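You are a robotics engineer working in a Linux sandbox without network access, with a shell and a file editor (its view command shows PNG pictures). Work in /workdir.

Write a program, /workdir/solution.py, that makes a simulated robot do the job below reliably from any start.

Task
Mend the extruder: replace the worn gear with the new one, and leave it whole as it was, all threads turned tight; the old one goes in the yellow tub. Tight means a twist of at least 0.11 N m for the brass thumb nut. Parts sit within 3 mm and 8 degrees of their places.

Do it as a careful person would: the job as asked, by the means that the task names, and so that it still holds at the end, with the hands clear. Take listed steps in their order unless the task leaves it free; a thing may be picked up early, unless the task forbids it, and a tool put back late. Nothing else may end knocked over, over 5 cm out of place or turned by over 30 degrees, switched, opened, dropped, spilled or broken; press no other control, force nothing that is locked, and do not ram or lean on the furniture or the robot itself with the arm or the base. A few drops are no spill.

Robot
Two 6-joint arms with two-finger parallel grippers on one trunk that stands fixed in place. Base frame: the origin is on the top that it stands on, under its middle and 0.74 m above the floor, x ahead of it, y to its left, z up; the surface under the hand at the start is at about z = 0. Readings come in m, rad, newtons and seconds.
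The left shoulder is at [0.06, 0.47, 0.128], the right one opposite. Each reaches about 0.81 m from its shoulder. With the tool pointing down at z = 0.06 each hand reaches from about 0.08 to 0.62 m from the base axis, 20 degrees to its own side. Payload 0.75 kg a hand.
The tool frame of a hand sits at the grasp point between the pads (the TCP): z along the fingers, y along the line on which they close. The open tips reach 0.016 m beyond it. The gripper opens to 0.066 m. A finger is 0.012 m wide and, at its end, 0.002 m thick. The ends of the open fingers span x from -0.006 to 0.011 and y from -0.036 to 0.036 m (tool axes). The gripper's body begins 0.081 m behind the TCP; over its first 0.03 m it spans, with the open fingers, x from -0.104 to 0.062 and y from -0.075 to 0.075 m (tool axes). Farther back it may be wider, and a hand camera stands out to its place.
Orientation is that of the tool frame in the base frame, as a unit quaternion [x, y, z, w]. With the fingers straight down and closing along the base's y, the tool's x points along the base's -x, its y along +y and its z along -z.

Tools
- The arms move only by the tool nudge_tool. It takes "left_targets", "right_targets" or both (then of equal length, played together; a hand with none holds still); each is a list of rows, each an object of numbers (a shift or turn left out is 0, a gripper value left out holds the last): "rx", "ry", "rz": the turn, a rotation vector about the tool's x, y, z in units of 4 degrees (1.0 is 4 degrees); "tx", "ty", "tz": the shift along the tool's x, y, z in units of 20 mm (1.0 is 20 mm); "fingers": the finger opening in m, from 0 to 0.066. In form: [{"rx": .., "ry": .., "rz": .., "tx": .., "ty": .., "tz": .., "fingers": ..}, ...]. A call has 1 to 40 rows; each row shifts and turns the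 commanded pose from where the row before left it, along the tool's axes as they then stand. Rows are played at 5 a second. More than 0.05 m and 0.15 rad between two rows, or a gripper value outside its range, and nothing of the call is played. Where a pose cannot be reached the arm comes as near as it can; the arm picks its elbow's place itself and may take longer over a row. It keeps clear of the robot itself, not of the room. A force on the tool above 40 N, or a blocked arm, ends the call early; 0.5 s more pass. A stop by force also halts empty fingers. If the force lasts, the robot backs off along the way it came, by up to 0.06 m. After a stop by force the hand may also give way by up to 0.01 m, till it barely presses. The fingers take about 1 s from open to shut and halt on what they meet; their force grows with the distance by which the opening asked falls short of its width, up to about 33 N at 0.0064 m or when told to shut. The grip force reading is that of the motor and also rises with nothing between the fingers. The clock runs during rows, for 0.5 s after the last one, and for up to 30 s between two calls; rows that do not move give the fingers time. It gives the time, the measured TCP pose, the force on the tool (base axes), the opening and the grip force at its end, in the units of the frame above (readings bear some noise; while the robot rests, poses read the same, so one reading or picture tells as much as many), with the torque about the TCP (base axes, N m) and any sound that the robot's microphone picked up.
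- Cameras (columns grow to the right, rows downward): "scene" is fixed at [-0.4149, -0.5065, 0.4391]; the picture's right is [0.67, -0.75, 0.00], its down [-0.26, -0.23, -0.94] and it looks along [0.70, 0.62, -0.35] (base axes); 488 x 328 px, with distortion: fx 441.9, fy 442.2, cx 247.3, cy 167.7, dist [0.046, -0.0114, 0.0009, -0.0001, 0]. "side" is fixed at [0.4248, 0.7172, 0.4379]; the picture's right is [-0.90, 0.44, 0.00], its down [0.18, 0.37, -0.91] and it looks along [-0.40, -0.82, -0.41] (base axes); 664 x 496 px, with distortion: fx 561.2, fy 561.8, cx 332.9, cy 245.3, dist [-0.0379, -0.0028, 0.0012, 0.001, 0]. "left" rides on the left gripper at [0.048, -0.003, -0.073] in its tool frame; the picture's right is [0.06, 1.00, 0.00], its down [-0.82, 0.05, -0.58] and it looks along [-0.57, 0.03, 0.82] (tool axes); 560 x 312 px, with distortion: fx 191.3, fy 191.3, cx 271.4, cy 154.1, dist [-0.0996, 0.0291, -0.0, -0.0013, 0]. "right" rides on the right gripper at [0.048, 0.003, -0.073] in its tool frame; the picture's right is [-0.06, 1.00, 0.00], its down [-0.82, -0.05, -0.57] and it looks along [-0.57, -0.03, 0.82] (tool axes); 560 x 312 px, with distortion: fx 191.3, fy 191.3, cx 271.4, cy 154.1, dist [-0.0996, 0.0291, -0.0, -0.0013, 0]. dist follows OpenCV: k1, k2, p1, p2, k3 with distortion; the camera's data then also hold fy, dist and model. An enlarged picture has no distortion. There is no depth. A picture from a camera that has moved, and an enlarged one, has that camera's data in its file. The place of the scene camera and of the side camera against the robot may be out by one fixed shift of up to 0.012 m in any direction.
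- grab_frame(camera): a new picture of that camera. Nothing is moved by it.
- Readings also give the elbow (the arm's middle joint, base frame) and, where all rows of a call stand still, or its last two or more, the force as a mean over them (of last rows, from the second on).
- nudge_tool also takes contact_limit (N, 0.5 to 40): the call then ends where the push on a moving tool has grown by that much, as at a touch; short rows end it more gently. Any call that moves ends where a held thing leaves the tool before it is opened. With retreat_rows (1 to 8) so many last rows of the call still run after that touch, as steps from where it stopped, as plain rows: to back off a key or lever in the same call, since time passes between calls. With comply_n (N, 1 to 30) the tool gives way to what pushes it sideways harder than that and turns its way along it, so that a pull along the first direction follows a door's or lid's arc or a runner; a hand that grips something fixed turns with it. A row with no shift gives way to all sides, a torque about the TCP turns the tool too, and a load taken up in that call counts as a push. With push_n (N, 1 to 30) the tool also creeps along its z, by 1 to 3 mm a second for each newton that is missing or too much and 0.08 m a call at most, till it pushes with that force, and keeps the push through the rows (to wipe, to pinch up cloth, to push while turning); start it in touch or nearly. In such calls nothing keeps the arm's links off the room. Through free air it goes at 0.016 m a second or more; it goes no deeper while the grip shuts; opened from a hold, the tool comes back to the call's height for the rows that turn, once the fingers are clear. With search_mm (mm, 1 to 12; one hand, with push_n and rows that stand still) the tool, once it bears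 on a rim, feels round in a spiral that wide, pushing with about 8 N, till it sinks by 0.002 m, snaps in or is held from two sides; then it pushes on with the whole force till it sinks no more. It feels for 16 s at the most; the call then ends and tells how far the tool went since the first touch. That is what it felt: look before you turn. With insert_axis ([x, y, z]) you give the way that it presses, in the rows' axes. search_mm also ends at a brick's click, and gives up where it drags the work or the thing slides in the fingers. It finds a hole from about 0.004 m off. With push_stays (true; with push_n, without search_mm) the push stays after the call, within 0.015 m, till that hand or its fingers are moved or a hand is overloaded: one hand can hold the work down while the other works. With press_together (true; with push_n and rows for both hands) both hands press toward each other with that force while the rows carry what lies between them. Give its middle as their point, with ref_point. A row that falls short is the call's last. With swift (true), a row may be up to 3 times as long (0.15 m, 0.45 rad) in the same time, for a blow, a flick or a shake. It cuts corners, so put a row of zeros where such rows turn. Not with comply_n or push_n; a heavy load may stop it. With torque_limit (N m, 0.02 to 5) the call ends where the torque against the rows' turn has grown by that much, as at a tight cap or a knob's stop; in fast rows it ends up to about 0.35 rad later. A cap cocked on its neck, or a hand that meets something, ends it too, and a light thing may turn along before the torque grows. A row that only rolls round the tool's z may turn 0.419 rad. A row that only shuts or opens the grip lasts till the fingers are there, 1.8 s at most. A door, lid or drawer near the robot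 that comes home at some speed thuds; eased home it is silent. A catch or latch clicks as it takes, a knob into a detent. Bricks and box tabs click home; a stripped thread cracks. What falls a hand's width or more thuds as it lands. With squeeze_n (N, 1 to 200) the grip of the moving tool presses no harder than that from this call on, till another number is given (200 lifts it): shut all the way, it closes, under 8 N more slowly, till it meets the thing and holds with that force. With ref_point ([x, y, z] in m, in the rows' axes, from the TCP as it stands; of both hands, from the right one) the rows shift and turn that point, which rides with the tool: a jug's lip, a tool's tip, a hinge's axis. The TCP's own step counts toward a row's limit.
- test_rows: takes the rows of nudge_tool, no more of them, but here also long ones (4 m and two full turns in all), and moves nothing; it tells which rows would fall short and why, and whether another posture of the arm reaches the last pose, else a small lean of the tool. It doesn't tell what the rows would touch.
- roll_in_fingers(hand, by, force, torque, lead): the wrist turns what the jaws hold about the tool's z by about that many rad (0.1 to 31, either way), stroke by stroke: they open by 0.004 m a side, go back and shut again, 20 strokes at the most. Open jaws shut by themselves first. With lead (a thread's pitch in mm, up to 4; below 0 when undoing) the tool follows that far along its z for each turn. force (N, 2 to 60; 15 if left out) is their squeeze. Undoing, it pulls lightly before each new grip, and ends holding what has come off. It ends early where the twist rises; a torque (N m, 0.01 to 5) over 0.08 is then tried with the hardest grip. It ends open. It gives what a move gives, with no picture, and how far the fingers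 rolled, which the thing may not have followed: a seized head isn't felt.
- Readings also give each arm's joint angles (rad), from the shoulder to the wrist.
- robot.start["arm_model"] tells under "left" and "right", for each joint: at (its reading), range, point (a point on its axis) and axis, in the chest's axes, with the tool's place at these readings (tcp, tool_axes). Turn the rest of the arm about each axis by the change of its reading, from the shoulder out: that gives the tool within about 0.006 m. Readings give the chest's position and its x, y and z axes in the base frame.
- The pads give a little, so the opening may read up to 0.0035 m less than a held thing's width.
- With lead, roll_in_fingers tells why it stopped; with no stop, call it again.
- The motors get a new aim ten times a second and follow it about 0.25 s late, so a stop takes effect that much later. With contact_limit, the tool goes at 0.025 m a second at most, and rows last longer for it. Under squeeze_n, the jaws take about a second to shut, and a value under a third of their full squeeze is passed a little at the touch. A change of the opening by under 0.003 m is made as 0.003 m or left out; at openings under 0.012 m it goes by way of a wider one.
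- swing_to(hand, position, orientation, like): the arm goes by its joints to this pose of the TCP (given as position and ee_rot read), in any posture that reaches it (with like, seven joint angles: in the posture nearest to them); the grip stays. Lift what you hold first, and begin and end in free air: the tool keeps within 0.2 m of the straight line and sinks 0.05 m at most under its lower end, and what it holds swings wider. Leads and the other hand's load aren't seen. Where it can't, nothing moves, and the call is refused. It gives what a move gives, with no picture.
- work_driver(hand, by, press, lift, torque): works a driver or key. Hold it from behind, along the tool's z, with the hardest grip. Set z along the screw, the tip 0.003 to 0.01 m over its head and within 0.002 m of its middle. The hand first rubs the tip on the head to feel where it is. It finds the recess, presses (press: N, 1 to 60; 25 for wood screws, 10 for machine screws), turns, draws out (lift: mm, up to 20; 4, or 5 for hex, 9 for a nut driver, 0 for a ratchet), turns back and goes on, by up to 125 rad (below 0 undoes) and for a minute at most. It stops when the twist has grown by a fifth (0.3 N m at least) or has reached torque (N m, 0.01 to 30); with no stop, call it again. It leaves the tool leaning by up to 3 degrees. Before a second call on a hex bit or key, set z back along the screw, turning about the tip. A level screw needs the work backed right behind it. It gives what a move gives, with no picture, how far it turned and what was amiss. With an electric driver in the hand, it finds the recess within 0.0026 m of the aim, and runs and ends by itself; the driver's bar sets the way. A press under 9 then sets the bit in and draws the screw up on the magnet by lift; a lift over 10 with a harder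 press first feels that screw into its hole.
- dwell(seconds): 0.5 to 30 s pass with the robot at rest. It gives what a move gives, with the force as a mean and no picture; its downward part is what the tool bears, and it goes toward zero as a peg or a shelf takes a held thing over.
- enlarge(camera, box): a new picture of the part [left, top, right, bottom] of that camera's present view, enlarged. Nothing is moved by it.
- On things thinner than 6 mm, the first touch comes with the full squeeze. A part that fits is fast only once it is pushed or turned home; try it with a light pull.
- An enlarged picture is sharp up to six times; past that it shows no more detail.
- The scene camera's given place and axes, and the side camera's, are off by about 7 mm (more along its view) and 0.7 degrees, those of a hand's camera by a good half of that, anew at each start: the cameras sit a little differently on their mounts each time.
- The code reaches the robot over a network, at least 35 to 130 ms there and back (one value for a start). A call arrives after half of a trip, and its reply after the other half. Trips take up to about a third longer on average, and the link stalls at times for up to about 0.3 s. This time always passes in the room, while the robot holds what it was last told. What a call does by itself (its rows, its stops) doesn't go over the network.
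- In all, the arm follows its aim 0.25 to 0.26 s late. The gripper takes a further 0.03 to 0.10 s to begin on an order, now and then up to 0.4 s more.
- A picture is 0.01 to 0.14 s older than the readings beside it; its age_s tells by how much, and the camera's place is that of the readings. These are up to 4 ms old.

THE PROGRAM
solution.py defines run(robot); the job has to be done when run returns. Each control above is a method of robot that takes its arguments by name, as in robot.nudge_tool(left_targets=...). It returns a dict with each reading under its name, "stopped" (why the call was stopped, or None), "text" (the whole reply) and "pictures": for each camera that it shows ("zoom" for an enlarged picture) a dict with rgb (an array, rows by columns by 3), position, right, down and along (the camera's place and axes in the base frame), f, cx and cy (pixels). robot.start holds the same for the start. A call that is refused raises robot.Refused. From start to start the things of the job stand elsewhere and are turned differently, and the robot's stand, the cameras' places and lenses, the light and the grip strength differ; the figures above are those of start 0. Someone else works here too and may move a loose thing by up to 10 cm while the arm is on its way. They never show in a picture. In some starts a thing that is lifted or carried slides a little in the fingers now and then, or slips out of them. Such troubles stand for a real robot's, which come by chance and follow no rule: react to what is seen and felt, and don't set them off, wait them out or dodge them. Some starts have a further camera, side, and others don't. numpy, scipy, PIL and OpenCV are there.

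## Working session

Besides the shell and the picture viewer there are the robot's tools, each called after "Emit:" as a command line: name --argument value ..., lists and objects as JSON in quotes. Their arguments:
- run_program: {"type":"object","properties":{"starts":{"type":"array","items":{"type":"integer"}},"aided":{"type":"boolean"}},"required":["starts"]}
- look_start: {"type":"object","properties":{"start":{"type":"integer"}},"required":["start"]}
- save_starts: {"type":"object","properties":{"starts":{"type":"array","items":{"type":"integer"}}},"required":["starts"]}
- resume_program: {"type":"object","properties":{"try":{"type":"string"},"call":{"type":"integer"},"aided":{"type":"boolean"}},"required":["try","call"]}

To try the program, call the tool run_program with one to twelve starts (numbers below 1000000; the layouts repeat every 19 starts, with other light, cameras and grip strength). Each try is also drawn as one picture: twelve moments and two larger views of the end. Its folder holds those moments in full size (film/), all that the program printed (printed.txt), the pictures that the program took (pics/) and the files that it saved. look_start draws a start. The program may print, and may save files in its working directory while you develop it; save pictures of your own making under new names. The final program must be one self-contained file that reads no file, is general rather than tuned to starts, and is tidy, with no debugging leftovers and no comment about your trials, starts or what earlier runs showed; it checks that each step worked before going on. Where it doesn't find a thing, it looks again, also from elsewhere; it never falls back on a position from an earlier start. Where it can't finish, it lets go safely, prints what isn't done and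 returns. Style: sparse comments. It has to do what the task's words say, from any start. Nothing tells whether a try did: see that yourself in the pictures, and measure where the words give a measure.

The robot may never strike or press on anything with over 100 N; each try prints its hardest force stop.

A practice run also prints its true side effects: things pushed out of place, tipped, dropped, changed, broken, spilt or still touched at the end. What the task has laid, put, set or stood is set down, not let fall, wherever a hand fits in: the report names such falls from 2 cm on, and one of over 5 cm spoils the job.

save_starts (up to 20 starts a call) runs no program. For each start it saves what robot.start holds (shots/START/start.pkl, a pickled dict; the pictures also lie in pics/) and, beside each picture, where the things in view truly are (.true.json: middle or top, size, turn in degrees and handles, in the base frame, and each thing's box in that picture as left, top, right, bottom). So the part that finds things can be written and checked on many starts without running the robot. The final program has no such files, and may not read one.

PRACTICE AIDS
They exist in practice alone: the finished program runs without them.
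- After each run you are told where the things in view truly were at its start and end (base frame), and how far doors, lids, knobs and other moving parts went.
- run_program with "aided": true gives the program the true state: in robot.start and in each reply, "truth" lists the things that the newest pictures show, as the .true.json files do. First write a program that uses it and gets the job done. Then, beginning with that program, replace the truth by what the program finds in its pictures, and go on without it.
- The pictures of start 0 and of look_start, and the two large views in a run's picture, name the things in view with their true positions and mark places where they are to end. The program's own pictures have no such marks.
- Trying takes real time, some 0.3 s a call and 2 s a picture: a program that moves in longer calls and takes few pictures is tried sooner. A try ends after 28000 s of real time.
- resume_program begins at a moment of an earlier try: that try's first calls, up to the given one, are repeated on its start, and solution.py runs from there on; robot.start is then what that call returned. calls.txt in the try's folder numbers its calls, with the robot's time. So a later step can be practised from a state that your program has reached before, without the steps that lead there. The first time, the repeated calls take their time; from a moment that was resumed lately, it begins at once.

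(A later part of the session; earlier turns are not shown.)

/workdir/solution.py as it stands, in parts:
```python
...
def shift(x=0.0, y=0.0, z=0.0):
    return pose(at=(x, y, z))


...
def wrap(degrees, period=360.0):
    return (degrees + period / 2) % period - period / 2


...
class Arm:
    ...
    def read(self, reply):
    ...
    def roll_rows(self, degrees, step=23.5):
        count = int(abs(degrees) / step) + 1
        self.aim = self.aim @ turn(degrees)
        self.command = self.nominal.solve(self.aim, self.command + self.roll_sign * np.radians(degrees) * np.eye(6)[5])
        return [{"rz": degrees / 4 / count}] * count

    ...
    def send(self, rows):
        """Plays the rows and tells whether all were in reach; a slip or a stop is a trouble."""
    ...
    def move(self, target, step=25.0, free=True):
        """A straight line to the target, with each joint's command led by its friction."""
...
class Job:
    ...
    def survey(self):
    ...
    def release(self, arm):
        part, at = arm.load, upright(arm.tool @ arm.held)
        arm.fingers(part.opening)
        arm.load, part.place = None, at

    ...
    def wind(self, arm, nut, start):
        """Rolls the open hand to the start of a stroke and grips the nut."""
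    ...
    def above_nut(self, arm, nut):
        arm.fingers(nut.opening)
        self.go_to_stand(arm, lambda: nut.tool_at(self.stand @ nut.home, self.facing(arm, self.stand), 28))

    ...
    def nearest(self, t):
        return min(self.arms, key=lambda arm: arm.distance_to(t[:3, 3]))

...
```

```bash
cd /workdir && sed -n 560,1145p solution.py
```

```text
        self.read(robot.start)
        self.lens = View(robot.start["pictures"][side])
        self.eye = inv(self.tool) @ self.lens.pose
        self.hold_here()

    def read(self, reply):
        self.reply = reply
        value = lambda name: np.array(reply[f"{self.side}_{name}"])
        read = pose(Rotation.from_quat(value("ee_rot")).as_matrix(), 1000 * value("position"))
        q = self.nominal.solve(read, value("joint angles")[JOINTS])
        self.q = value("joint angles")[JOINTS] if q is None else q
        self.width = 1000 * float(value("width"))
        self.twist = value("wrist_torque") @ read[:3, 2]

    @property
    def tool(self):
        return self.chain.forward(self.q + self.bias)[0]

    @property
    def roll(self):
        return self.roll_sign * np.degrees(self.q[5])

    @property
    def lean(self):
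        """How far the hand leans forward on the part that it holds, in steps of 15 degrees."""
        return 15 * round(np.degrees(np.arcsin(self.held[0, 2])) / 15) if self.load else 0

    def distance_to(self, point):
        return np.linalg.norm(point[:2] - self.chain.points[0, :2])

    def heading_to(self, point):
        x, y = point[:2] - self.chain.points[0, :2]
        return np.degrees(np.arctan2(y, x))

    def works_at(self, t):
        """Whether the hand can work there, pointing down, from the table to the travelling height."""
        return 170 < self.distance_to(t[:3, 3]) < 548

    def reaches(self, target):
        """Whether the arm takes the pose with its elbow and its wrist well bent."""
        try:
            q = self.joints_for(target)
        except Trouble:
            return False
        wrist = apply(target, (0, 0, -200))
        return q[4] > 0.5 and np.hypot(self.distance_to(wrist), wrist[2] - 128) < 598

    def above(self, t, height):
        """The pose lifted to that height, and drawn in towards the shoulder where the arm is too short for it."""
        top, inward = shift(z=height - t[2, 3]) @ t, unit(self.chain.points[0, :2] - t[:2, 3])
        return next(filter(self.reaches, (shift(*back * inward) @ top for back in range(0, 61, 10))), top)

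    def load_boxes(self):
        return [self.load.model.box(self.tool @ self.held, 1.3)] if self.load else []

    def joints_for(self, target, near=None):
        q = self.chain.solve(target, (self.q if near is None else near) + self.bias)
        if q is not None and near is None:
            q[5] = wrap(q[5], 2 * np.pi)
        if q is None or (q < self.chain.limits[:, 0]).any() or (q > self.chain.limits[:, 1]).any():
            raise Trouble(f"the {self.side} hand can't reach {target[:3, 3].round()}")
        return q - self.bias

    def hold_here(self):
        """Makes the pose that the arm has the commanded one."""
        self.command = self.q + self.sag
        self.aim = self.nominal.forward(self.command)[0]
        like = np.insert(self.q, 2, 0).tolist()
        with suppress(self.robot.Refused):
            self.read(self.robot.swing_to(hand=self.side, position=(self.aim[:3, 3] / 1000).tolist(), like=like,
                                          orientation=Rotation.from_matrix(self.aim[:3, :3]).as_quat().tolist()))

    def rows(self, commands):
        """The rows that lead through these joint commands."""
        rows = []
        for command in commands:
            way = to_vec(inv(self.aim) @ self.nominal.forward(command)[0])
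            swing = np.abs(command - self.command).max()
            count = int(max(np.linalg.norm(way[:3]) / 45, np.linalg.norm(way[3:]) / 0.135, swing / 0.15)) + 1
            for self.command in np.linspace(self.command, command, count + 1)[1:]:
                aim = self.nominal.forward(self.command)[0]
                step = to_vec(inv(self.aim) @ aim) / np.r_[[20] * 3, [np.radians(4)] * 3]
                rows.append(dict(zip(("tx", "ty", "tz", "rx", "ry", "rz"), step.tolist())))
                self.aim = aim
        return rows

    def roll_rows(self, degrees, step=23.5):
        count = int(abs(degrees) / step) + 1
        self.aim = self.aim @ turn(degrees)
        self.command = self.nominal.solve(self.aim, self.command + self.roll_sign * np.radians(degrees) * np.eye(6)[5])
        return [{"rz": degrees / 4 / count}] * count

    def rest_rows(self):
        """Takes the push off the joints, which would else creep on."""
        return self.rows([self.q + self.sag])

    def unwind(self, target):
        """Rolls the wrist first where the way to the target could else lead past its stop."""
        by = self.roll_sign * np.degrees(self.joints_for(target)[5] - self.q[5])
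        if abs(by) > 80 or abs(self.roll) > 125:
            self.send(self.rest_rows() + self.roll_rows(by))

    def send(self, rows):
        """Plays the rows and tells whether all were in reach; a slip or a stop is a trouble."""
        for first in range(0, len(rows), 40):
            self.read(self.robot.nudge_tool(**{f"{self.side}_targets": rows[first:first + 40]}))
            stopped, short = self.reply["stopped"], "out of reach" in self.reply["text"]
            if stopped or short:
                self.hold_here()
            if self.load and (self.width < self.load.width - 4 or "left the tool" in str(stopped)):
                part, self.load = self.load, None
                part.place, part.lost = upright(self.tool @ self.held), True
                raise Trouble(f"the {part.name} has slipped out of the fingers")
            if stopped:
                raise Trouble(f"the {self.side} hand has met something")
            if short:
                return False
        return True

    def learn(self, heading, gain=0.4):
        """Updates how far the joints that have just moved trail their commands."""
        miss = (self.command - self.q - self.sag - heading * self.friction) * np.abs(heading)
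        miss *= gain * min(1, 0.015 / (np.abs(miss).max() + 1e-9))
        share = np.array([0.4, 0.85, 0.85, 0.4, 0.85, 0.4])
        self.sag = self.sag + share * miss
        self.friction = np.clip(self.friction + (1 - share) * miss * heading, 0.001, 0.02)

    def move(self, target, step=25.0, free=True):
        """A straight line to the target, with each joint's command led by its friction."""
        t, path, commands = self.tool, [self.q], []
        twist = Rotation.from_matrix(target[:3, :3] @ t[:3, :3].T).as_rotvec()
        way = target[:3, 3] - t[:3, 3]
        count = int(max(np.linalg.norm(way) / step, np.linalg.norm(twist) / 0.1)) + 1
        for share in np.arange(1, count + 1) / count:
            between = pose(cv2.Rodrigues(share * twist)[0] @ t[:3, :3], t[:3, 3] + share * way)
            path.append(self.joints_for(between, path[-1]))
        for i in range(1, count + 1):
            trend = path[i] - path[max(i - 3, 0)] if step > 10 else path[-1] - path[0]
            heading = np.sign(trend) * (np.abs(trend) > 0.002)
            commands.append(path[i] + self.sag + heading * self.friction)
        if self.send(self.rows(commands)) and free:
            self.learn(heading * (np.abs(trend) > 0.008))

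    def settle(self, target, across, up=2.0):
        """Comes to the pose from above, again and again until it is met; tells whether it was."""
        goal = self.joints_for(target)
        heading = np.sign(goal - self.joints_for(shift(z=10) @ target, goal))
        heading[[0, 3, 5]] = 1
        back = heading * (2 * self.friction + (0.004, 0.011, 0.013, 0.008, 0.01, 0.008))
        for attempt in range(24):
            command = goal + self.sag + heading * self.friction
            if not self.send(self.rows([command - back, command - back, command - back / 2, command])):
                break
            miss = apply(inv(target) @ self.tool, (0, 0, 18)) - (0, 0, 18)
            if np.linalg.norm(miss) > 20:
                raise Trouble(f"the {self.side} hand is held back")
            self.learn(heading, max(1 / (attempt + 2.5), 0.2))
            if max(np.hypot(*miss[:2]) / across, abs(miss[2]) / up) < 1 + attempt / 24:
                return True
        return False

    def descend(self, target):
        """Straight down to the pose, and again until the height is right."""
        self.move(target, step=4)
        for _ in range(6):
            high = self.tool[2, 3] - target[2, 3]
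            if abs(high) < 0.7:
                break
            self.move(shift(z=6) @ target, step=6, free=False)
            self.move(shift(z=-0.4 * np.clip(high, -3, 3)) @ target, step=2, free=False)

    def fingers(self, width):
        self.send(self.rest_rows() + [{"fingers": width / 1000}])

    def picture(self, box=None):
        box = (0, 0, *self.lens.rgb.shape[1::-1]) if box is None else box
        view = View(self.robot.enlarge(camera=self.side, box=[int(b) for b in box])["pictures"]["zoom"])
        view.pose = self.tool @ self.eye
        view.mask = hull_mask(view, [apply(inv(self.eye), p) for p in finger_outline(self.width)])
        return view

    def look(self, points):
        """An enlarged picture that takes in the points."""
        size = np.array(self.lens.rgb.shape[1::-1])
        pixels = np.clip(self.lens.project(apply(inv(self.tool @ self.eye), points)), 0, size)
        half = size * np.clip(0.55 * (np.ptp(pixels, axis=0) / size).max(), 0.085, 0.5)
        centre = np.clip((pixels.min(0) + pixels.max(0)) / 2, half, size - half)
        return self.picture(np.r_[centre - half, centre + half])

    def level(self, seen):
        """Refines the joints' bias from a sight of the stand, which is upright and on the table."""
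        tool, jacobian = self.chain.forward(self.q + self.bias)
        middle = apply(seen, (0, 0, 60))
        here = np.r_[middle[:2], np.radians(yaw_of(seen))]
        if self.anchor is None or np.abs((here - self.anchor) / (12, 12, 0.06)).max() > 1:
            self.anchor, self.doubt[7:], self.doubt[:, 7:] = here, 0, 0
            self.doubt[7:, 7:] = np.diag([100, 100, 1.0]) ** 2
        self.doubt[7:, 7:] += np.diag([0.3, 0.3, 0.003]) ** 2
        slope = np.zeros((6, 10))
        slope[:3, :6] = jacobian[:3] + np.cross(jacobian[3:].T, middle - tool[:3, 3]).T
        slope[3:, :6], slope[2, 6], slope[[0, 1, 5], [7, 8, 9]] = jacobian[3:], 1, -1
        off = self.anchor - here
        miss = np.r_[off[:2], 60 - middle[2], np.cross(seen[:3, 2], UP)[:2], off[2]]
        noise = np.diag([1.5, 1.5, 1.3, 0.006, 0.006, 0.004]) ** 2
        gain = self.doubt @ slope.T @ np.linalg.inv(slope @ self.doubt @ slope.T + noise)
        change = gain @ miss
        self.doubt = self.doubt - gain @ slope @ self.doubt
        self.bias, self.anchor = self.bias + change[:6], self.anchor + change[7:]
        self.chain.displace(change[6] * UP)
        return self.tool @ inv(tool) @ seen

    def rebase(self, by):
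        """Shifts this arm's idea of the room, so that it agrees with the other's."""
        self.chain.displace(np.r_[by, 0])
        self.anchor[:2] += by
        return shift(*by)

    def calibrate(self):
        """Finds the camera's true place from the fingertips at two openings; tells whether they were seen."""
        sets = []
        for width, box in ((26, (205, 85, 345, 163)), (OPEN, (165, 75, 385, 198))):
            self.fingers(width)
            sets.append((self.picture(box), finger_edges(self.width), None))
        guess = inv(self.eye)
        shifts = grid_of(*[spread(11, 1)] * 3)
        offset = shifts[edge_scores(sets[1][0], guess, sets[1][1], shifts, 1.0, None).argmax()]
        fit = Fit(sets, guess @ shift(*offset), (8, 5, 3, 3), (9, 9, 9, 0.4, 0.4, 0.4))
        if fit.share > 0.7:
            self.eye = inv(fit.pose)
        return fit.share > 0.7


# ---------------------------------------------------------------- free places

class Table:
    """A map of where the table top is bare, and of the low things on it."""

    CORNER, CELL, SHAPE = np.array([-200.0, -600.0]), 5.0, (160, 240)

    def __init__(self):
        cells = self.CORNER + self.CELL * grid_of(*map(np.arange, self.SHAPE))
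        self.points = np.c_[cells, np.zeros(len(cells))].reshape(*self.SHAPE, 3)
        self.bare = np.zeros(self.SHAPE, bool)
        self.low = np.zeros(self.SHAPE, bool)

    def add_view(self, view):
        tone = np.log(cv2.GaussianBlur(view.smooth, (0, 0), 1.0) + 4)
        tone[..., :2] -= tone[..., 2:]
        seen = apply(inv(view.pose), self.points)
        pixels = view.project(seen)
        away = np.linalg.norm(self.points[..., :2] - view.pose[:2, 3], axis=-1)
        ok = view.inside(pixels) & (seen[..., 2] > 0) & (away < 680)
        u, v = pixels[ok].round().astype(int).T
        clear = view.mask[v, u] == 0
        ok[ok], tone = clear, tone[v, u][clear]
        usual = tone[away[ok] < 300]
        red, green, light = (tone - np.median(usual[usual[:, 0] > np.percentile(usual[:, 0], 40)], axis=0)).T
        self.bare[ok] |= (red > -0.1) & (red < 0.25) & (np.abs(green - 0.65 * red) < 0.07) & (light > -0.7)

    def box(self, t, half):
        return (np.abs(apply(inv(t), self.points)[..., :2]) < half).all(-1)

    def disc(self, t, radius):
        return np.linalg.norm(self.points[..., :2] - t[:2, 3], axis=-1) < radius

    def tall(self):
        """Whatever is neither bare table nor known to be low, and the robot's trunk."""
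        unknown = cv2.morphologyEx(np.uint8(~self.bare & ~self.low), cv2.MORPH_OPEN, np.ones((3, 3), np.uint8))
        return (unknown > 0) | self.disc(np.eye(4), TRUNK)

    def gaps(self, blocked, points):
        """How far the points are from the blocked cells; below 0 among them."""
        outside, inside = [cv2.distanceTransform(np.uint8(cells), cv2.DIST_L2, 5) for cells in (~blocked, blocked)]
        index = ((points[..., :2] - self.CORNER) / self.CELL).round().astype(int).clip(0, np.array(self.SHAPE) - 1)
        return self.CELL * (outside - inside)[index[..., 0], index[..., 1]]


# ---------------------------------------------------------------- the job

TRAVEL, STANDOFF = 150.0, 55.0
LOOKOUTS = [(200, 220), (200, 390), (110, 250), (290, 250)]
STROKE, THREAD, PITCH, SEAT = 330.0, 2200.0, 0.7, 98.0
DITHER = [(0, 0), (0, 0), (1.2, 0), (-1.2, 0), (0, 1.2), (0, -1.2)]
TIGHT = ((1, 0.25), (3, 0.17), (8, 0.135))
PINCH, TIPPING = 13.0, 41.0
TILTS = [turn(a) @ turn(tilt, ACROSS) @ turn(-a)
         for tilt, step in ((0, 360), (22, 60), (45, 45)) for a in range(0, 360, step)]

# Doubts of a guessed pose: across, up (mm), tilt, yaw (degrees).
UNKNOWN, ROUGH, NEARBY, CLOSE = (24, 15, 4, 90), (18, 4, 1, 12), (8, 3, 0.6, 3), (5, 2, 0.4, 2)
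HELD_PLATE, HELD_ROUND = (3, 2.5, 4, 1), (2.25, 2.5, 0.3, 0)


class Part:
    """A part, its home on the stand and how it is gripped.

    `place` is where it lies loose, `model` that one of its faces which is up, `failed` the grips that missed it."""

    def __init__(self, faces, home, grip, width, opening, forward=3.0, aside=0.0):
        self.faces, self.model, self.name, self.home = faces, faces[0], faces[0].name, home
        self.grip, self.width, self.opening, self.forward, self.aside = grip, width, opening, forward, aside
        self.place, self.lost, self.failed = None, False, []

    def grasp(self, bearing=0.0, lean=0.0):
        """The tool's pose on the part, leaning forward about the point that the fingers pinch."""
        pinch = shift(z=self.grip - PINCH + 0.05 * abs(lean))
        return turn(bearing) @ pinch @ turn(lean, ACROSS) @ shift(self.forward, 0, PINCH) @ FLIP

    def tool_at(self, t, heading, above=0.0):
        """The tool's pose for gripping the part at t; the heading is in the room."""
        return t @ shift(z=above) @ self.grasp(heading - yaw_of(t))


class Nut(Part):
    """A thumb nut; `out` is how far it is turned up from its seat, `idle` the twists of its free run."""

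    def __init__(self, stud):
        super().__init__([NUT], shift(*stud, SEAT), 21.5, 18.6, 38, forward=0)
        self.out, self.idle = 0.0, []

    def set_out(self, degrees):
        self.out = degrees
        self.home[2, 3] = SEAT + np.clip(degrees, 0, THREAD) / 360 * PITCH


class Job:
    def __init__(self, robot):
        self.arms = [Arm(robot, side) for side in ("left", "right")]
        self.nuts = [Nut(stud) for stud in STUDS]
        self.plates = [Part([SINK, SINK_BACK], shift(z=70), 18, 41, 58),
                       Part([FAN, FAN_BACK], shift(z=82), 18.5, 41.4, 58), Part([GUARD], shift(z=92), 17.8, 41.4, 58)]
        self.worn, self.new = [Part([model], shift(z=52), 24, 11.2, 24, aside=33) for model in (WORN, NEW)]
        self.mounted = [self.worn] + self.plates + self.nuts
        self.parts = self.mounted + [self.new]
        self.table, self.bad_spots = Table(), []
        self.stand = self.dish = self.tub = self.relay = None
        self.active = self.arms[0]

    # ---- moving

    def use(self, arm):
        """Only one hand at a time works over the table."""
        if self.active is not arm:
            self.park(self.active)
        self.active = arm

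    def park(self, arm):
        self.travel(arm, downward((200, 390 * arm.sign, 280), -90 * arm.sign))

    def rise(self, arm):
        if arm.tool[2, 3] < TRAVEL - 4:
            arm.move(arm.above(arm.tool, TRAVEL), step=10)

    def travel(self, arm, target):
        """Up, across above everything, and down."""
        way = []
        if apart(arm.tool, target) > 12 or np.linalg.norm(to_vec(inv(arm.tool) @ target)[3:]) > 0.26:
            self.rise(arm)
            arm.unwind(target)
            if target[2, 3] < TRAVEL - 4:
                way = [arm.above(target, TRAVEL)]
        for t in way + [target]:
            arm.move(t, step=25 if t[2, 3] > TRAVEL - 5 else 10)

    def over(self, t, heading, back, height):
        return shift(*t[:2, 3], height) @ turn(heading) @ shift(-back) @ FLIP

    def facing(self, arm, t, period=180):
        """The heading along t's x that suits the arm best."""
        natural = arm.heading_to(t[:3, 3])
        return natural + wrap(yaw_of(t) - natural, period)

    # ---- looking

    def stand_model(self):
        return stand_model([(part.model, part.home) for part in self.mounted])

    def sight(self, arm, model, guess, doubt, hiding=()):
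        view = arm.look(apply(guess, model.corners(doubt[0] + 3)))
        return match(view, model, guess, doubt, arm.load_boxes() + list(hiding))

    def candidates(self, arm, model, guess, radius, first=()):
        """Likely poses round the guess, from one viewpoint after another."""
        heading = arm.heading_to(guess[:3, 3])
        near = [self.over(guess, heading + aside, back, 250)
                for aside, back in ((0, 100), (0, 20), (0, 170), (60, 70), (-60, 70), (0, -50))]
        yaws = np.arange(0, model.period or 1, 10)
        for viewpoint in list(first) + near + self.lookouts(arm):
            if arm.reaches(viewpoint):
                self.travel(arm, viewpoint)
                view = arm.look(apply(guess, model.corners(radius)))
                found = search(view, upright(guess), model.outline, radius, model.step, yaws, 6)
                yield from (t for score, t in found if score > 0.25)

    def find(self, arm, model, guess, radius, doubt=ROUGH, allowed=lambda t: True, first=()):
        for t in filter(allowed, self.candidates(arm, model, guess, radius, first)):
            seen = self.sight(arm, model, t, doubt)
            if seen is not None:
                return nearest_turn(seen, yaw_of(guess), model.period)
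        raise Trouble(f"the {model.name} is nowhere to be seen")

    def see_loose(self, arm, part, doubt):
        """Updates the place of a loose part; tells whether it was seen."""
        tilted = tilt_of(part.place) > 0.01
        seen = self.sight(arm, part.model, part.place, (*doubt[:2], 5, 8) if tilted else doubt, self.solids(part))
        if seen is not None:
            part.place = seen if tilted else upright(seen)
        return seen is not None

    def examine(self, arm, part, guess, across):
        """Whether the part is seen near the guess, where a plate may lie tilted or upside down."""
        view, solids = arm.look(apply(guess, part.model.corners(across + 8))), self.solids(part)
        tilts, doubt = (TILTS, (across, 8, 10, 90)) if part.model.period else (TILTS[:1], (across, 8, 1, 0))
        for model in part.faces:
            middle = shift(z=model.height / 2)
            fits = [fit_near(view, model, guess @ middle @ tilt @ inv(middle), doubt, solids) for tilt in tilts]
            for share, seen in sorted(fits, key=lambda fit: -fit[0]):
                corners = apply(seen, model.corners())
                rests = -10 < min(corners[:, 2].min(), gaps_to(solids, corners).min()) < 10
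                fits_face = share > 0.8 and (model is part.faces[0] or is_plain(view, model, seen))
                if fits_face and rests and gaps_to(solids, corners.mean(0)) > -2:
                    part.model = model
                    part.place = nearest_turn(seen if model.period else upright(seen), yaw_of(part.place), model.period)
                    return True
        return False

    def lookouts(self, arm):
        return [downward((x, y * arm.sign, 280), -90 * arm.sign) for x, y in LOOKOUTS]

    def see_stand(self, arm, doubt=NEARBY):
        """Updates the stand's pose from where the hand is; tells whether it was seen."""
        guess = self.stand
        if arm.load:
            # A held part hides too much to tell the stand's height and tilt.
            guess = shift(*apply(guess, (0, 0, 50))[:2]) @ turn(yaw_of(guess))
            doubt = (doubt[0], 0.6, 0.15, doubt[3])
        seen = self.sight(arm, self.stand_model(), guess, doubt)
        if seen is not None:
            self.stand = seen if arm.load else arm.level(seen)
        return seen is not None

    def go_to_stand(self, arm, pose_for):
        """Travels to a pose that depends on the stand's, until the stand is seen where it was expected."""
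        self.use(arm)
        for _ in range(4):
            before = self.stand
            self.travel(arm, pose_for())
            if not self.see_stand(arm, ROUGH):
                self.stand = self.find(arm, self.stand_model(), self.stand, 130, (18, 4, 1, 90))
            elif apart(before, self.stand) < 8:
                return
        raise Trouble("the extruder doesn't stay in its place")

    def calibrate(self, arm):
        for lookout in self.lookouts(arm)[1:]:
            self.travel(arm, lookout)
            if arm.calibrate():
                return
        raise Trouble(f"the {arm.side} camera doesn't show the fingertips")

    def survey(self):
        for arm in self.arms:
            self.park(arm)
        for arm in self.arms:
            self.calibrate(arm)
            first = self.stand
            guess, radius = (shift(220, 0), 210) if first is None else (first, 110)
            seen = self.find(arm, self.stand_model(), guess, radius, UNKNOWN, first=self.lookouts(arm)[:1])
            self.stand = arm.level(seen)
            for aside in (40, -40, 0):
                heading = arm.heading_to(self.stand[:3, 3]) + aside
                viewpoint = self.over(self.stand, heading, 60, 200)
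                viewpoint = viewpoint if arm.reaches(viewpoint) else self.over(self.stand, heading, 140, 200)
                if arm.reaches(viewpoint):
                    self.travel(arm, viewpoint)
                    self.see_stand(arm, (24, 8, 3, 8))
            if first is not None and apart(first, self.stand) < 30:
                self.stand = arm.rebase(first[:2, 3] - self.stand[:2, 3]) @ self.stand
            self.table.low |= self.table.box(self.stand, (80, 65))
            for lookout in self.lookouts(arm)[:2]:
                self.travel(arm, lookout)
                self.table.add_view(arm.picture())
        self.dish, self.tub = self.find_tray(DISH), self.find_tray(TUB)
        self.new.place = self.dish @ shift(z=4)
        if not all(arm.works_at(self.stand) for arm in self.arms):
            self.relay = self.spot_for(self.new, self.arms)

    def find_tray(self, model):
        for arm in self.arms[::1 if model is DISH else -1]:
            self.use(arm)
            try:
                seen = self.find(arm, model, shift(220, 250 * arm.sign), 200, first=self.lookouts(arm)[1::-1],
                                 allowed=lambda t: apart(t, self.stand) > 80)
            except Trouble:
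                continue
            self.table.low |= self.table.box(seen, 80)
            return upright(seen)
        raise Trouble(f"the {model.name} is nowhere to be seen")

    # ---- room for the hand

    def solids(self, part):
        """Boxes round the stand, the trays' walls and all parts but this one."""
        boxes = [(self.stand, low, high) for low, high in STAND_SOLIDS]
        boxes += [(tray @ turn(side), (54, -61, 0), (61, 61, model.height))
                  for tray, model in ((self.dish, DISH), (self.tub, TUB)) for side in range(0, 360, 90)]
        return boxes + [other.model.box(self.stand @ other.home if other in self.mounted else other.place)
                        for other in self.parts if other is not part]

    def room(self, part, tools):
        """The room to spare round the open hand at each pose, and that between its body and unknown things."""
        solids, tall = self.solids(part), self.table.tall()
        tips, body = [(np.c_[points, np.ones(len(points))] @ np.transpose(tools, (0, 2, 1)))[..., :3]
                      for points in hand_points(part.opening)]
        gaps = [gaps_to(solids, tips, 3), self.table.gaps(tall, tips), gaps_to(solids, body), body[..., 2],
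                np.linalg.norm(body[..., :2], axis=-1) - TRUNK]
        return np.hstack(gaps).min(1) - 7, self.table.gaps(tall, body).min(1) - 7

    def gets_at(self, arm, tool):
        """Whether the hand reaches the pose, and those from which it comes to it."""
        return all(arm.reaches(shift(z=up) @ t) for t in (tool, tool @ shift(z=-STANDOFF - 15))
                   for up in (0, max(TRAVEL - t[2, 3], 0)))

    def spot_for(self, part, arms, leans=()):
        """A bare place near the stand which these hands reach, the first of them also at these leans."""
        table, arm = self.table, arms[0]
        taken = ~table.bare & table.low | table.box(self.dish, 62) | table.box(self.tub, 62)
        if self.relay is not None and arm is arms[-1]:
            taken |= table.disc(self.relay, 32)
        for spot in self.bad_spots if leans else ():
            taken |= table.disc(spot, 10)
        points = table.points[::3, ::3].reshape(-1, 3)
        points = points[(table.gaps(taken | table.tall(), points) > part.model.half + 8)
                        & (gaps_to(self.solids(part), points) > 1.3 * part.model.half + 5)]
        spots = [(shift(*p) @ turn(arm.heading_to(p) + aside), aside) for p in points
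                 if all(hand.works_at(shift(*p)) for hand in arms) for aside in range(-90, 91, 30)]
        grasps = [part.grasp(0, lean) for lean in {0, arm.lean, *leans}]
        if spots:
            near, far = np.min([self.room(part, [t @ grasp for t, _ in spots]) for grasp in grasps], axis=0)
            cost = [apart(t, self.stand) + 0.3 * abs(aside) + 500 * (t[0, 3] < TRUNK) for t, aside in spots]
            cost += 1000 * (far < 0) + 10 * bool(leans) * (35 - far).clip(0) - 12 * np.minimum(near, far).clip(max=10)
            for i in np.argsort(cost):
                if near[i] > 0 and far[i] > -30 and all(self.gets_at(arm, spots[i][0] @ grasp) for grasp in grasps):
                    return spots[i][0]
        raise Trouble(f"no free place for the {part.name}")

    def grasp_for(self, part, preferred):
        """The hand and the grasp that best get at the loose part, if possible those used on the stand."""
        usual = self.facing(preferred, self.stand) - yaw_of(self.stand)
        ways = grid_of((0, 15, -15, 30, -30), np.arange(0, 360, 90 if part.model.period else 15))
        grasps = [part.grasp(usual + bearing, lean) for lean, bearing in ways]
        tools = part.place @ np.array(grasps)
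        near, far = self.room(part, tools)
        merit = np.interp(near, (-20, 0, 6), (-100, 0, 9)) + np.interp(far, (-50, -15, 12), (-80, -5, 4))
        merit -= 0.15 * np.abs(ways[:, 0]) + 10 * tools[:, 2, 2]
        for tool in part.failed:
            merit -= 30 * (np.abs(tools - tool) < (0.35, 0.35, 0.35, 25)).all((1, 2))
        options = []
        for arm in self.arms:
            asides = np.abs(wrap(np.array([yaw_of(t @ FLIP) for t in tools]) - arm.heading_to(part.place[:3, 3])))
            own = merit - 0.04 * asides - 30 * (asides > 125) + 15 * (arm is preferred and arm.works_at(part.place))
            own[0] += 20 * bool(arm is preferred and part.model.period and near[0] > -3)
            options += [(own[i], arm, i) for i in np.flatnonzero((asides < 160) & (near > -20) & (far > -50))]
        for _, arm, i in sorted(options, key=lambda option: -option[0]):
            if arm.distance_to(part.place[:3, 3]) > 160 and self.gets_at(arm, tools[i]):
                return arm, grasps[i]
        raise Trouble(f"no hand gets at the {part.name}")

    # ---- handling

    def grip(self, arm, part, at):
        """Shuts the fingers on the part, which lies at that pose."""
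        arm.fingers(0)
        if abs(arm.width - part.width) > 2.5:
            arm.fingers(part.opening)
            return False
        held = inv(arm.tool) @ at
        held[1, 3] = 0
        arm.load, arm.held = part, held
        return True

    def release(self, arm):
        part, at = arm.load, upright(arm.tool @ arm.held)
        arm.fingers(part.opening)
        arm.load, part.place = None, at
```

```bash
cd /workdir && ls -d runs/*start114 runs/*start142; for d in runs/*start114 runs/*start142; do echo "== $d"; wc -l $d/solution.py; head -c 900 $d/printed.txt; done; ls dev; cat dev/st_track.py | head -60
```

```text
runs/035_start114
runs/036_start114
runs/037_start114
runs/042_start142
runs/043_start142
== runs/035_start114
1457 runs/035_start114/solution.py
== runs/036_start114
1480 runs/036_start114/solution.py
Traceback (most recent call last):
  File "solution.py", line 1459, in run
    job = Job(robot)
  File "solution.py", line 880, in __init__
    self.arms = [Arm(robot, side) for side in ("left", "right")]
                 ~~~^^^^^^^^^^^^^
  File "solution.py", line 559, in __init__
    self.lens = View(robot.start["pictures"][side])
                     ~~~~~~~~~~~~~~~~~~~~~~~^^^^^^
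KeyError: 'left'
== runs/037_start114
1482 runs/037_start114/solution.py
free [0.145 0.145 0.127 0.137 0.092 0.147]
gripped [-44.0, -139.0, -38.0] -11.3
-10.4:0.096[-44.0, -139.0, -38.0] -9.3:0.195[-44.0, -139.0, -39.0] -7.8:0.114[-44.0, -139.0, -39.0] -6.5:0.156[-44.0, -139.0, -40.0] -4.8:0.218[-44.0, -139.0, -41.0] -3.2:0.190[-44.0, -139.0, -42.0] -1.9:0.190[-44.0, -139.0, -43.0] -0.2:0.257[-44.0, -139.0, -45.0] 1.2:0.255[-44.0, -139.0, -46.0]
free [0.124 0.113 0.143 0.09  0.101 0.126]
gripped [-44.0, -139.0, -46.0] -9.8
-9.1:0.226[-44.0, -140.0, -46.0] -7.5:0.207[-44.0, -141.0, -46.0] -6.5:0.161[-44.0, -142.0, -46.0] -4.9:0.158[-44.0, -144.0, -46.0] -3.3:0.196[-44.0, -145.0, -46.0] -1.9:0.158[-44.0, -146.0, -46.0] -0.3:0.248[-44.0, -146.0, -46.0] 1.3:0.169[-44.0, -147.0, -46.0] 2.8:0.198[-44.0, -147.0, -46.0]
== runs/042_start142
1465 runs/042_start142/solution.py
== runs/043_start142
1490 runs/043_start142/solution.py
free [0.108 0.127 0.13  0.109 0.142 0.107]
gripped [-123.0, 46.0, -150.0] -10.5
-9.9:0.231[-123.0, 45.0, -150.0] -8.2:0.231[-123.0, 44.0, -150.0] -6.8:0.261[-123.0, 42.0, -150.0] -5.2:0.290[-123.0, 41.0, -150.0] -3.9:0.271[-123.0, 40.0, -150.0] -2.1:0.240[-123.0, 40.0, -150.0] -0.9:0.230[-123.0, 39.0, -150.0] 0.7:0.250[-123.0, 39.0, -150.0] 2.6:0.069[-123.0, 39.0, -150.0]
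free [0.15  0.142 0.063 0.111 0.142 0.109]
gripped [-123.0, 38.0, -150.0] -9.7
-9.0:0.195[-123.0, 38.0, -150.0] -7.6:0.144[-123.0, 38.0, -151.0] -6.0:0.205[-123.0, 38.0, -151.0] -4.5:0.113[-123.0, 38.0, -151.0] -2.9:0.144[-123.0, 38.0, -151.0] -1.4:0.134[-123.0, 38.0, -152.0] 0.0:0.174[-123.0, 38.0, -152.0] 1.5:0.206[-123.0, 38.0, -152.0] 2.8:0.185[-123.0, 38.0, -152.0]
an1.py
an2.py
an3.py
ba.py
base0.py
bundle_all.py
c1.py
cap.py
clean_030.py
clean_035.py
clean_039.py
clean_045.py
clean_060.py
cm.py
diag1.py
diag2.py
drop1.py
drop2.py
ed.py
ev.py
f1.py
f2.pkl
f2.py
f3.pkl
f3.py
f4.py
f5.py
fallback_026.py
h1.py
h2.py
kin0.py
layouts.pkl
lv.py
lv2.py
mk.sh
mont.py
o1.py
o2.py
rec.py
rematch.py
s1.py
sheet.py
show.py
st1.pkl
st1.py
st2.py
st3.py
st4.pkl
st4.py
st5.py
st_track.py
sv.py
sv2.py
t1.pkl
t1.py
t2.pkl
t2.py
t3.py
t4.pkl
t4.py
tb.py
tb2.py
tb3.py
tb4.py
tb5.py
tb6.py
tb7.py
te.py
te2.py
tg.py
tm.py
util.py
vis0.py
w1.py
x1.py
x2.py
x3.py
x4.py
x5.py
x6.py
x7.py
x8.py
xb.py
y1.py
y2.py
y3.py
y4.py
import sys; sys.path.insert(0,'/workdir/dev')
from lv import *
run=sys.argv[1]; x,y,yaw=map(float,sys.argv[2:5]); t0=shift(x,y)@turn(yaw); out=[]
for f in sorted(glob.glob(f'/workdir/runs/{run}/pics/*zoom.png')):
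    n=int(f.split('/')[-1].split('_')[0]); v=load(f)
    if v.f>330 or n<60 or np.linalg.norm(v.pose[:2,3]-t0[:2,3])>90: continue
    best=max(((*fit_near(v,m,t0,(24,10,4,12)),m) for m in [stand_model([(SINK,shift(z=70)),(FAN,shift(z=82)),(GUARD,shift(z=92))][:k]) for k in (0,3)]),key=lambda b:b[0])
    sh,t=fit_near(v,best[2],best[1],(5,3,2,3))
    if sh>.55: out.append('%d:%.0f,%.0f,%.1f'%(n,t[0,3],t[1,3],yaw_of(t)))
print(' '.join(out))
```

```bash
cd /workdir && diff runs/042_start142/solution.py runs/043_start142/solution.py; for s in 170 178 175; do tail -2 runs/060_start$s/calls.txt; done
```

```text
1465a1466,1490
> def run(robot):
>     for side in ("left", "right"):
>         robot.start["pictures"][side] = robot.grab_frame(camera=side)["pictures"][side]
>     job = Job(robot)
>     job.survey()
>     arm = job.nearest(job.stand)
>     def yaws():
>         r = robot.grab_frame(camera=arm.side)
>         return [t['yaw'] for t in r['truth'] if 'centre' in t and t['name'] in ('brass thumb nut', 'extruder motor')]
>     for nut in job.nuts:
>         job.above_nut(arm, nut)
>         idle = []
>         arm.send(arm.rest_rows() + arm.roll_rows(-40 - arm.roll))
>         for _ in range(6):
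>             arm.send(arm.roll_rows(5)); idle.append(-arm.twist)
>         print('free', np.round(idle, 3))
>         job.wind(arm, nut, -10)
>         print('gripped', yaws(), round(arm.roll, 1))
>         out = []
>         for k in range(9):
>             arm.send(arm.roll_rows(1.5))
>             out.append('%.1f:%.3f%s' % (arm.roll, -arm.twist - np.median(idle), yaws()))
>         print(' '.join(out))
>         job.release(arm)
>         arm.move(shift(z=20) @ arm.tool, step=8)
608 866.7 s nudge_tool
609 867.6 s nudge_tool
774 1091.9 s nudge_tool
775 1092.8 s nudge_tool
631 825.0 s nudge_tool
632 828.7 s nudge_tool
```

```bash
cd /workdir && tail -25 runs/043_start142/solution.py > dev/twist_probe.py && cat dev/clean_060.py dev/twist_probe.py > solution.py && python3 -c "import ast;ast.parse(open('solution.py').read())" && tail -28 solution.py | head -6
```

```text
        job.withdraw()
    except Exception as trouble:
        print(f"The hand isn't clear: {trouble}.")
def run(robot):
    for side in ("left", "right"):
        robot.start["pictures"][side] = robot.grab_frame(camera=side)["pictures"][side]
```

Emit:
resume_program --try "060_start178" --call 775 --aided true

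```text
start 178: the program ran to its end; ended at 1213 s after 135 calls; force stops 0; side effects: none; picture: runs/061_start178/film.png
truly, at the start (base frame, m): extruder motor middle [0.206, 0.009, 0.053], turned -80.0 degrees; idler lever middle [0.201, -0.008, 0.06], turned -80.0 degrees; aluminium spacer middle [0.188, 0.022, 0.06], turned -80.0 degrees; heat sink middle [0.206, 0.009, 0.076], turned -80.0 degrees; cooling fan middle [0.206, 0.009, 0.087], turned -80.0 degrees; fan guard middle [0.206, 0.009, 0.095], turned -80.0 degrees; new gear middle [0.219, 0.229, 0.012], turned -123.0 degrees; brass thumb nut middle [0.188, 0.022, 0.104], turned -80.0 degrees; brass thumb nut middle [0.224, -0.003, 0.104], turned -80.0 degrees; worn gear middle [0.206, 0.009, 0.06], turned -80.0 degrees; yellow tub top [0.24, -0.193, 0.004], turned -87.0 degrees; extruder leaflet middle [0.5, -0.042, 0.133], turned -87.0 degrees; yellow tub middle [0.24, -0.193, 0.015], turned -87.0 degrees; spare part dish middle [0.219, 0.229, 0.006], turned -123.0 degrees; teal t-shirt middle [0.407, -0.502, 0.048], its own corners (two of the hem, then the upper outer ends) [[0.313, -0.511, 0.007], [0.417, -0.484, 0.006], [0.326, -0.632, 0.016], [0.338, -0.443, 0.005]], the middle of its top edge [0.517, -0.535, 0.009], 12% lying open
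truly, at the end (base frame, m): extruder motor middle [0.201, 0.016, 0.053], turned -84.0 degrees; idler lever middle [0.195, 0.0, 0.06], turned -85.0 degrees; aluminium spacer middle [0.184, 0.03, 0.06], turned -84.0 degrees; heat sink middle [0.2, 0.016, 0.076], turned -85.0 degrees; cooling fan middle [0.2, 0.016, 0.087], turned -85.0 degrees; fan guard middle [0.201, 0.016, 0.095], turned -85.0 degrees; new gear middle [0.201, 0.016, 0.06], turned -112.0 degrees; brass thumb nut middle [0.184, 0.03, 0.104], turned -159.0 degrees; brass thumb nut middle [0.218, 0.002, 0.104], turned -170.0 degrees; worn gear middle [0.242, -0.19, 0.012], turned -156.0 degrees; yellow tub top [0.241, -0.192, 0.004], turned -87.0 degrees; spare part dish middle [0.219, 0.229, 0.006], turned -123.0 degrees; yellow tub middle [0.241, -0.192, 0.015], turned -87.0 degrees; extruder leaflet middle [0.5, -0.042, 0.133], turned -87.0 degrees; teal t-shirt middle [0.407, -0.502, 0.048], its own corners (two of the hem, then the upper outer ends) [[0.313, -0.511, 0.007], [0.417, -0.484, 0.006], [0.326, -0.632, 0.016], [0.338, -0.443, 0.005]], the middle of its top edge [0.517, -0.535, 0.009], 12% lying open; wash basket middle [0.415, -0.525, 0.043], turned -90.0 degrees
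free [0.14  0.161 0.108 0.118 0.103 0.145]
gripped [-84.0, -156.0, -159.0] -10.3
-9.4:0.201[-84.0, -156.0, -160.0] -7.9:0.192[-84.0, -156.0, -161.0] -6.7:0.202[-84.0, -156.0, -162.0] -4.9:0.195[-84.0, -156.0, -164.0] -3.5:0.198[-84.0, -156.0, -165.0] -1.9:0.272[-84.0, -156.0, -167.0] -0.5:0.275[-84.0, -156.0, -168.0] 0.9:0.276[-84.0, -156.0, -169.0] 2.6:0.254[-84.0, -156.0, -170.0]
free [0.122 0.149 0.099 0.11  0.128 0.094]
gripped [-84.0, -156.0, -170.0] -9.9
-9.2:0.258[-84.0, -156.0, -170.0] -7.4:0.187[-84.0, -157.0, -170.0] -6.5:0.203[-84.0, -157.0, -170.0] -4.3:0.175[-84.0, -157.0, -170.0] -2.7:0.035[-84.0, -158.0, -170.0] -1.7:0.165[-84.0, -158.0, -170.0] -0.2:0.136[-84.0, -158.0, -170.0] 1.6:0.187[-84.0, -158.0, -170.0] 2.9:0.105[-84.0, -159.0, -170.0]
```

Emit:
resume_program --try "060_start170" --call 609 --aided true

```text
start 170: the program ran to its end; ended at 976 s after 128 calls; force stops 0; side effects: none; picture: runs/062_start170/film.png
truly, at the start (base frame, m): extruder motor middle [0.198, 0.048, 0.053], turned -60.0 degrees; idler lever middle [0.2, 0.031, 0.06], turned -60.0 degrees; aluminium spacer middle [0.177, 0.054, 0.06], turned -60.0 degrees; heat sink middle [0.198, 0.048, 0.076], turned -60.0 degrees; cooling fan middle [0.198, 0.048, 0.087], turned -60.0 degrees; fan guard middle [0.198, 0.048, 0.095], turned -60.0 degrees; new gear middle [0.206, 0.286, 0.012], turned -58.0 degrees; brass thumb nut middle [0.177, 0.054, 0.104], turned -60.0 degrees; brass thumb nut middle [0.22, 0.042, 0.104], turned -60.0 degrees; worn gear middle [0.198, 0.048, 0.06], turned -60.0 degrees; yellow tub top [0.185, -0.241, 0.004], turned -82.0 degrees; extruder leaflet middle [0.41, 0.0, 0.133], turned -92.0 degrees; spare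 part dish middle [0.206, 0.286, 0.006], turned -58.0 degrees; yellow tub middle [0.185, -0.241, 0.015], turned -82.0 degrees
truly, at the end (base frame, m): extruder motor middle [0.198, 0.048, 0.053], turned -61.0 degrees; idler lever middle [0.199, 0.031, 0.06], turned -61.0 degrees; aluminium spacer middle [0.177, 0.054, 0.06], turned -61.0 degrees; heat sink middle [0.198, 0.048, 0.076], turned -61.0 degrees; cooling fan middle [0.198, 0.048, 0.087], turned -61.0 degrees; fan guard middle [0.197, 0.048, 0.095], turned -61.0 degrees; new gear middle [0.198, 0.048, 0.06], turned -28.0 degrees; brass thumb nut middle [0.177, 0.054, 0.104], turned -107.0 degrees; brass thumb nut middle [0.219, 0.042, 0.104], turned -144.0 degrees; worn gear middle [0.187, -0.235, 0.012], turned -153.0 degrees; yellow tub top [0.185, -0.24, 0.004], turned -83.0 degrees; extruder leaflet middle [0.41, 0.0, 0.133], turned -92.0 degrees; spare part dish middle [0.206, 0.286, 0.006], turned -58.0 degrees; teal t-shirt middle [0.307, -0.552, 0.048], its own corners (two of the hem, then the upper outer ends) [[0.213, -0.561, 0.007], [0.318, -0.533, 0.006], [0.227, -0.681, 0.016], [0.238, -0.493, 0.005]], the middle of its top edge [0.418, -0.585, 0.009], 12% lying open; yellow tub middle [0.185, -0.24, 0.015], turned -83.0 degrees; wash basket middle [0.315, -0.575, 0.043], turned -90.0 degrees
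free [0.119 0.064 0.073 0.089 0.129 0.095]
gripped [-61.0, -104.0, -138.0] -10.9
-10.0:0.104[-61.0, -104.0, -138.0] -8.5:0.163[-61.0, -104.0, -139.0] -6.9:0.122[-61.0, -104.0, -139.0] -5.8:0.211[-61.0, -104.0, -140.0] -4.4:0.180[-61.0, -104.0, -140.0] -2.8:0.188[-61.0, -104.0, -141.0] -1.2:0.199[-61.0, -104.0, -142.0] 0.2:0.198[-61.0, -104.0, -143.0] 1.8:0.199[-61.0, -104.0, -144.0]
free [0.097 0.109 0.097 0.114 0.114 0.104]
gripped [-61.0, -104.0, -144.0] -10.5
-9.5:0.109[-61.0, -104.0, -144.0] -7.8:-0.101[-61.0, -105.0, -144.0] -6.7:0.148[-61.0, -105.0, -144.0] -5.1:0.142[-61.0, -105.0, -144.0] -3.7:0.117[-61.0, -105.0, -144.0] -2.4:0.130[-61.0, -105.0, -144.0] -0.7:0.199[-61.0, -106.0, -144.0] 0.7:0.091[-61.0, -106.0, -144.0] 2.1:0.207[-61.0, -107.0, -144.0]
```

```bash
cd /workdir && cat src/*.py > solution.py && cmp solution.py dev/clean_060.py && cmp solution.py runs/060_start170/solution.py && echo restored
```

```text
restored
```

```bash
cd /workdir && cat > dev/twist_probe2.py <<'EOF'


def run(robot):
    for side in ("left", "right"):
        robot.start["pictures"][side] = robot.grab_frame(camera=side)["pictures"][side]
    job = Job(robot)
    job.survey()
    arm = job.nearest(job.stand)
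    def angle(nut):
        r = robot.grab_frame(camera=arm.side)
        at = (job.stand @ nut.home)[:2, 3]
        nuts = [t for t in r['truth'] if 'centre' in t and t['name'] == 'brass thumb nut']
        motor = [t for t in r['truth'] if 'centre' in t and t['name'] == 'extruder motor']
        me = min(nuts, key=lambda t: np.linalg.norm(1000 * np.array(t['centre'][:2]) - at))
        return me['yaw'] - motor[0]['yaw']
    for nut in job.nuts[::-1]:
        job.above_nut(arm, nut)
        job.wind(arm, nut, 40)
        left_at = angle(nut)
        arm.send(arm.roll_rows(-100))
        print('left at', left_at, 'backed off by', wrap(angle(nut) - left_at))
        job.wind(arm, nut, -60)
        arm.move(shift(z=-2) @ arm.tool, step=2, free=False)
        out = []
        for k in range(45):
            arm.send(arm.roll_rows(3))
            past = wrap(left_at - angle(nut))
            out.append('%.0f:%.2f' % (past, -arm.twist))
            if past > 4:
                break
        print(' '.join(out))
        job.release(arm)
        arm.move(shift(z=20) @ arm.tool, step=8)
EOF
cat dev/clean_060.py dev/twist_probe2.py > solution.py; head -c 1500 dev/tg.py
```

```text
__name__='cap'
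exec(open('/workdir/dev/tm.py').read().split("if __name__")[0])
job=getjob('029_start8',5); part=job.plates[0]; job.mounted.remove(part); part.place=shift(115,-202,0)
arm=job.arms[1]; ex=[]
for a in job.arms:
    try: t=job.spot_for(part,[a],(41,-49)); ex.append(t); print(a.side,t[:2,3],yaw_of(t)-a.heading_to(t[:3,3]))
    except Trouble as e: print(a.side,e)
table=job.table
taken = ~table.bare & table.low | table.box(job.dish, 62) | table.box(job.tub, 62)
points = table.points[::3, ::3].reshape(-1, 3)
points = points[(table.gaps(taken | table.tall(), points) > part.model.half + 8)& (gaps_to(job.solids(part), points) > 1.3 * part.model.half + 5)]
spots = [(shift(*p) @ turn(arm.heading_to(p) + aside), aside) for p in points if arm.works_at(shift(*p)) for aside in range(-150, 151, 30)]
grasps=[part.grasp(0,l) for l in (0,41,-49)]
near, far = np.min([job.room(part, [t @ g for t, _ in spots]) for g in grasps], axis=0)
for i in np.flatnonzero((near>-3)&(far>-40))[::3][:60]:
    print(spots[i][0][:2,3],spots[i][1],'%.0f %.0f'%(near[i],far[i]),[int(job.gets_at(arm,spots[i][0]@g)) for g in grasps],end=' | ')
cv2.imwrite('/workdir/pics/m.png',drawmap(job,ex))
```

Emit:
resume_program --try "060_start170" --call 609 --aided true

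```text
start 170: the program ran to its end; ended at 1036 s after 242 calls; force stops 0; side effects: none; picture: runs/063_start170/film.png
truly, at the start (base frame, m): extruder motor middle [0.198, 0.048, 0.053], turned -60.0 degrees; idler lever middle [0.2, 0.031, 0.06], turned -60.0 degrees; aluminium spacer middle [0.177, 0.054, 0.06], turned -60.0 degrees; heat sink middle [0.198, 0.048, 0.076], turned -60.0 degrees; cooling fan middle [0.198, 0.048, 0.087], turned -60.0 degrees; fan guard middle [0.198, 0.048, 0.095], turned -60.0 degrees; new gear middle [0.206, 0.286, 0.012], turned -58.0 degrees; brass thumb nut middle [0.177, 0.054, 0.104], turned -60.0 degrees; brass thumb nut middle [0.22, 0.042, 0.104], turned -60.0 degrees; worn gear middle [0.198, 0.048, 0.06], turned -60.0 degrees; yellow tub top [0.185, -0.241, 0.004], turned -82.0 degrees; extruder leaflet middle [0.41, 0.0, 0.133], turned -92.0 degrees; spare part dish middle [0.206, 0.286, 0.006], turned -58.0 degrees; yellow tub middle [0.185, -0.241, 0.015], turned -82.0 degrees
truly, at the end (base frame, m): extruder motor middle [0.198, 0.048, 0.053], turned -61.0 degrees; idler lever middle [0.199, 0.031, 0.06], turned -61.0 degrees; aluminium spacer middle [0.177, 0.054, 0.06], turned -61.0 degrees; heat sink middle [0.198, 0.048, 0.076], turned -61.0 degrees; cooling fan middle [0.198, 0.048, 0.087], turned -61.0 degrees; fan guard middle [0.197, 0.048, 0.095], turned -61.0 degrees; new gear middle [0.198, 0.048, 0.06], turned -28.0 degrees; brass thumb nut middle [0.177, 0.054, 0.104], turned -111.0 degrees; brass thumb nut middle [0.219, 0.042, 0.104], turned -143.0 degrees; worn gear middle [0.187, -0.235, 0.012], turned -153.0 degrees; yellow tub top [0.185, -0.24, 0.004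], turned -83.0 degrees; extruder leaflet middle [0.41, 0.0, 0.133], turned -92.0 degrees; spare part dish middle [0.206, 0.286, 0.006], turned -58.0 degrees; teal t-shirt middle [0.307, -0.552, 0.048], its own corners (two of the hem, then the upper outer ends) [[0.213, -0.561, 0.007], [0.318, -0.533, 0.006], [0.227, -0.681, 0.016], [0.238, -0.493, 0.005]], the middle of its top edge [0.418, -0.585, 0.009], 12% lying open; yellow tub middle [0.185, -0.24, 0.015], turned -83.0 degrees; wash basket middle [0.315, -0.575, 0.043], turned -90.0 degrees
left at -43.0 backed off by 99.0
-97:0.07 -94:0.10 -91:0.14 -88:0.12 -85:0.11 -82:0.14 -79:0.13 -76:0.13 -73:0.10 -70:0.14 -67:0.13 -65:0.13 -62:0.11 -59:0.12 -56:0.16 -53:0.12 -50:0.13 -47:0.17 -44:0.17 -41:0.15 -38:0.16 -35:0.15 -32:0.17 -29:0.17 -26:0.22 -23:0.16 -20:0.22 -18:0.22 -15:0.22 -12:0.22 -10:0.23 -7:0.25 -5:0.28 -2:0.29 -1:0.29 2:0.34 4:0.29 7:0.26
left at -77.0 backed off by 97.0
-94:0.12 -91:0.08 -88:0.13 -85:0.07 -82:0.10 -79:0.15 -76:0.10 -73:0.11 -70:0.11 -67:0.14 -64:0.10 -61:0.17 -58:0.14 -55:0.17 -52:0.10 -49:0.11 -46:0.13 -43:0.10 -40:0.11 -37:0.12 -34:0.18 -31:0.20 -29:0.19 -25:0.16 -22:0.22 -19:0.22 -17:0.20 -13:0.23 -11:0.26 -8:0.28 -5:0.28 -3:0.31 -1:0.29 2:0.32 4:0.35 4:0.31 5:0.30
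```

```bash
cd /workdir && cat src/*.py > solution.py && cmp solution.py dev/clean_060.py && echo restored
```

```text
restored
```

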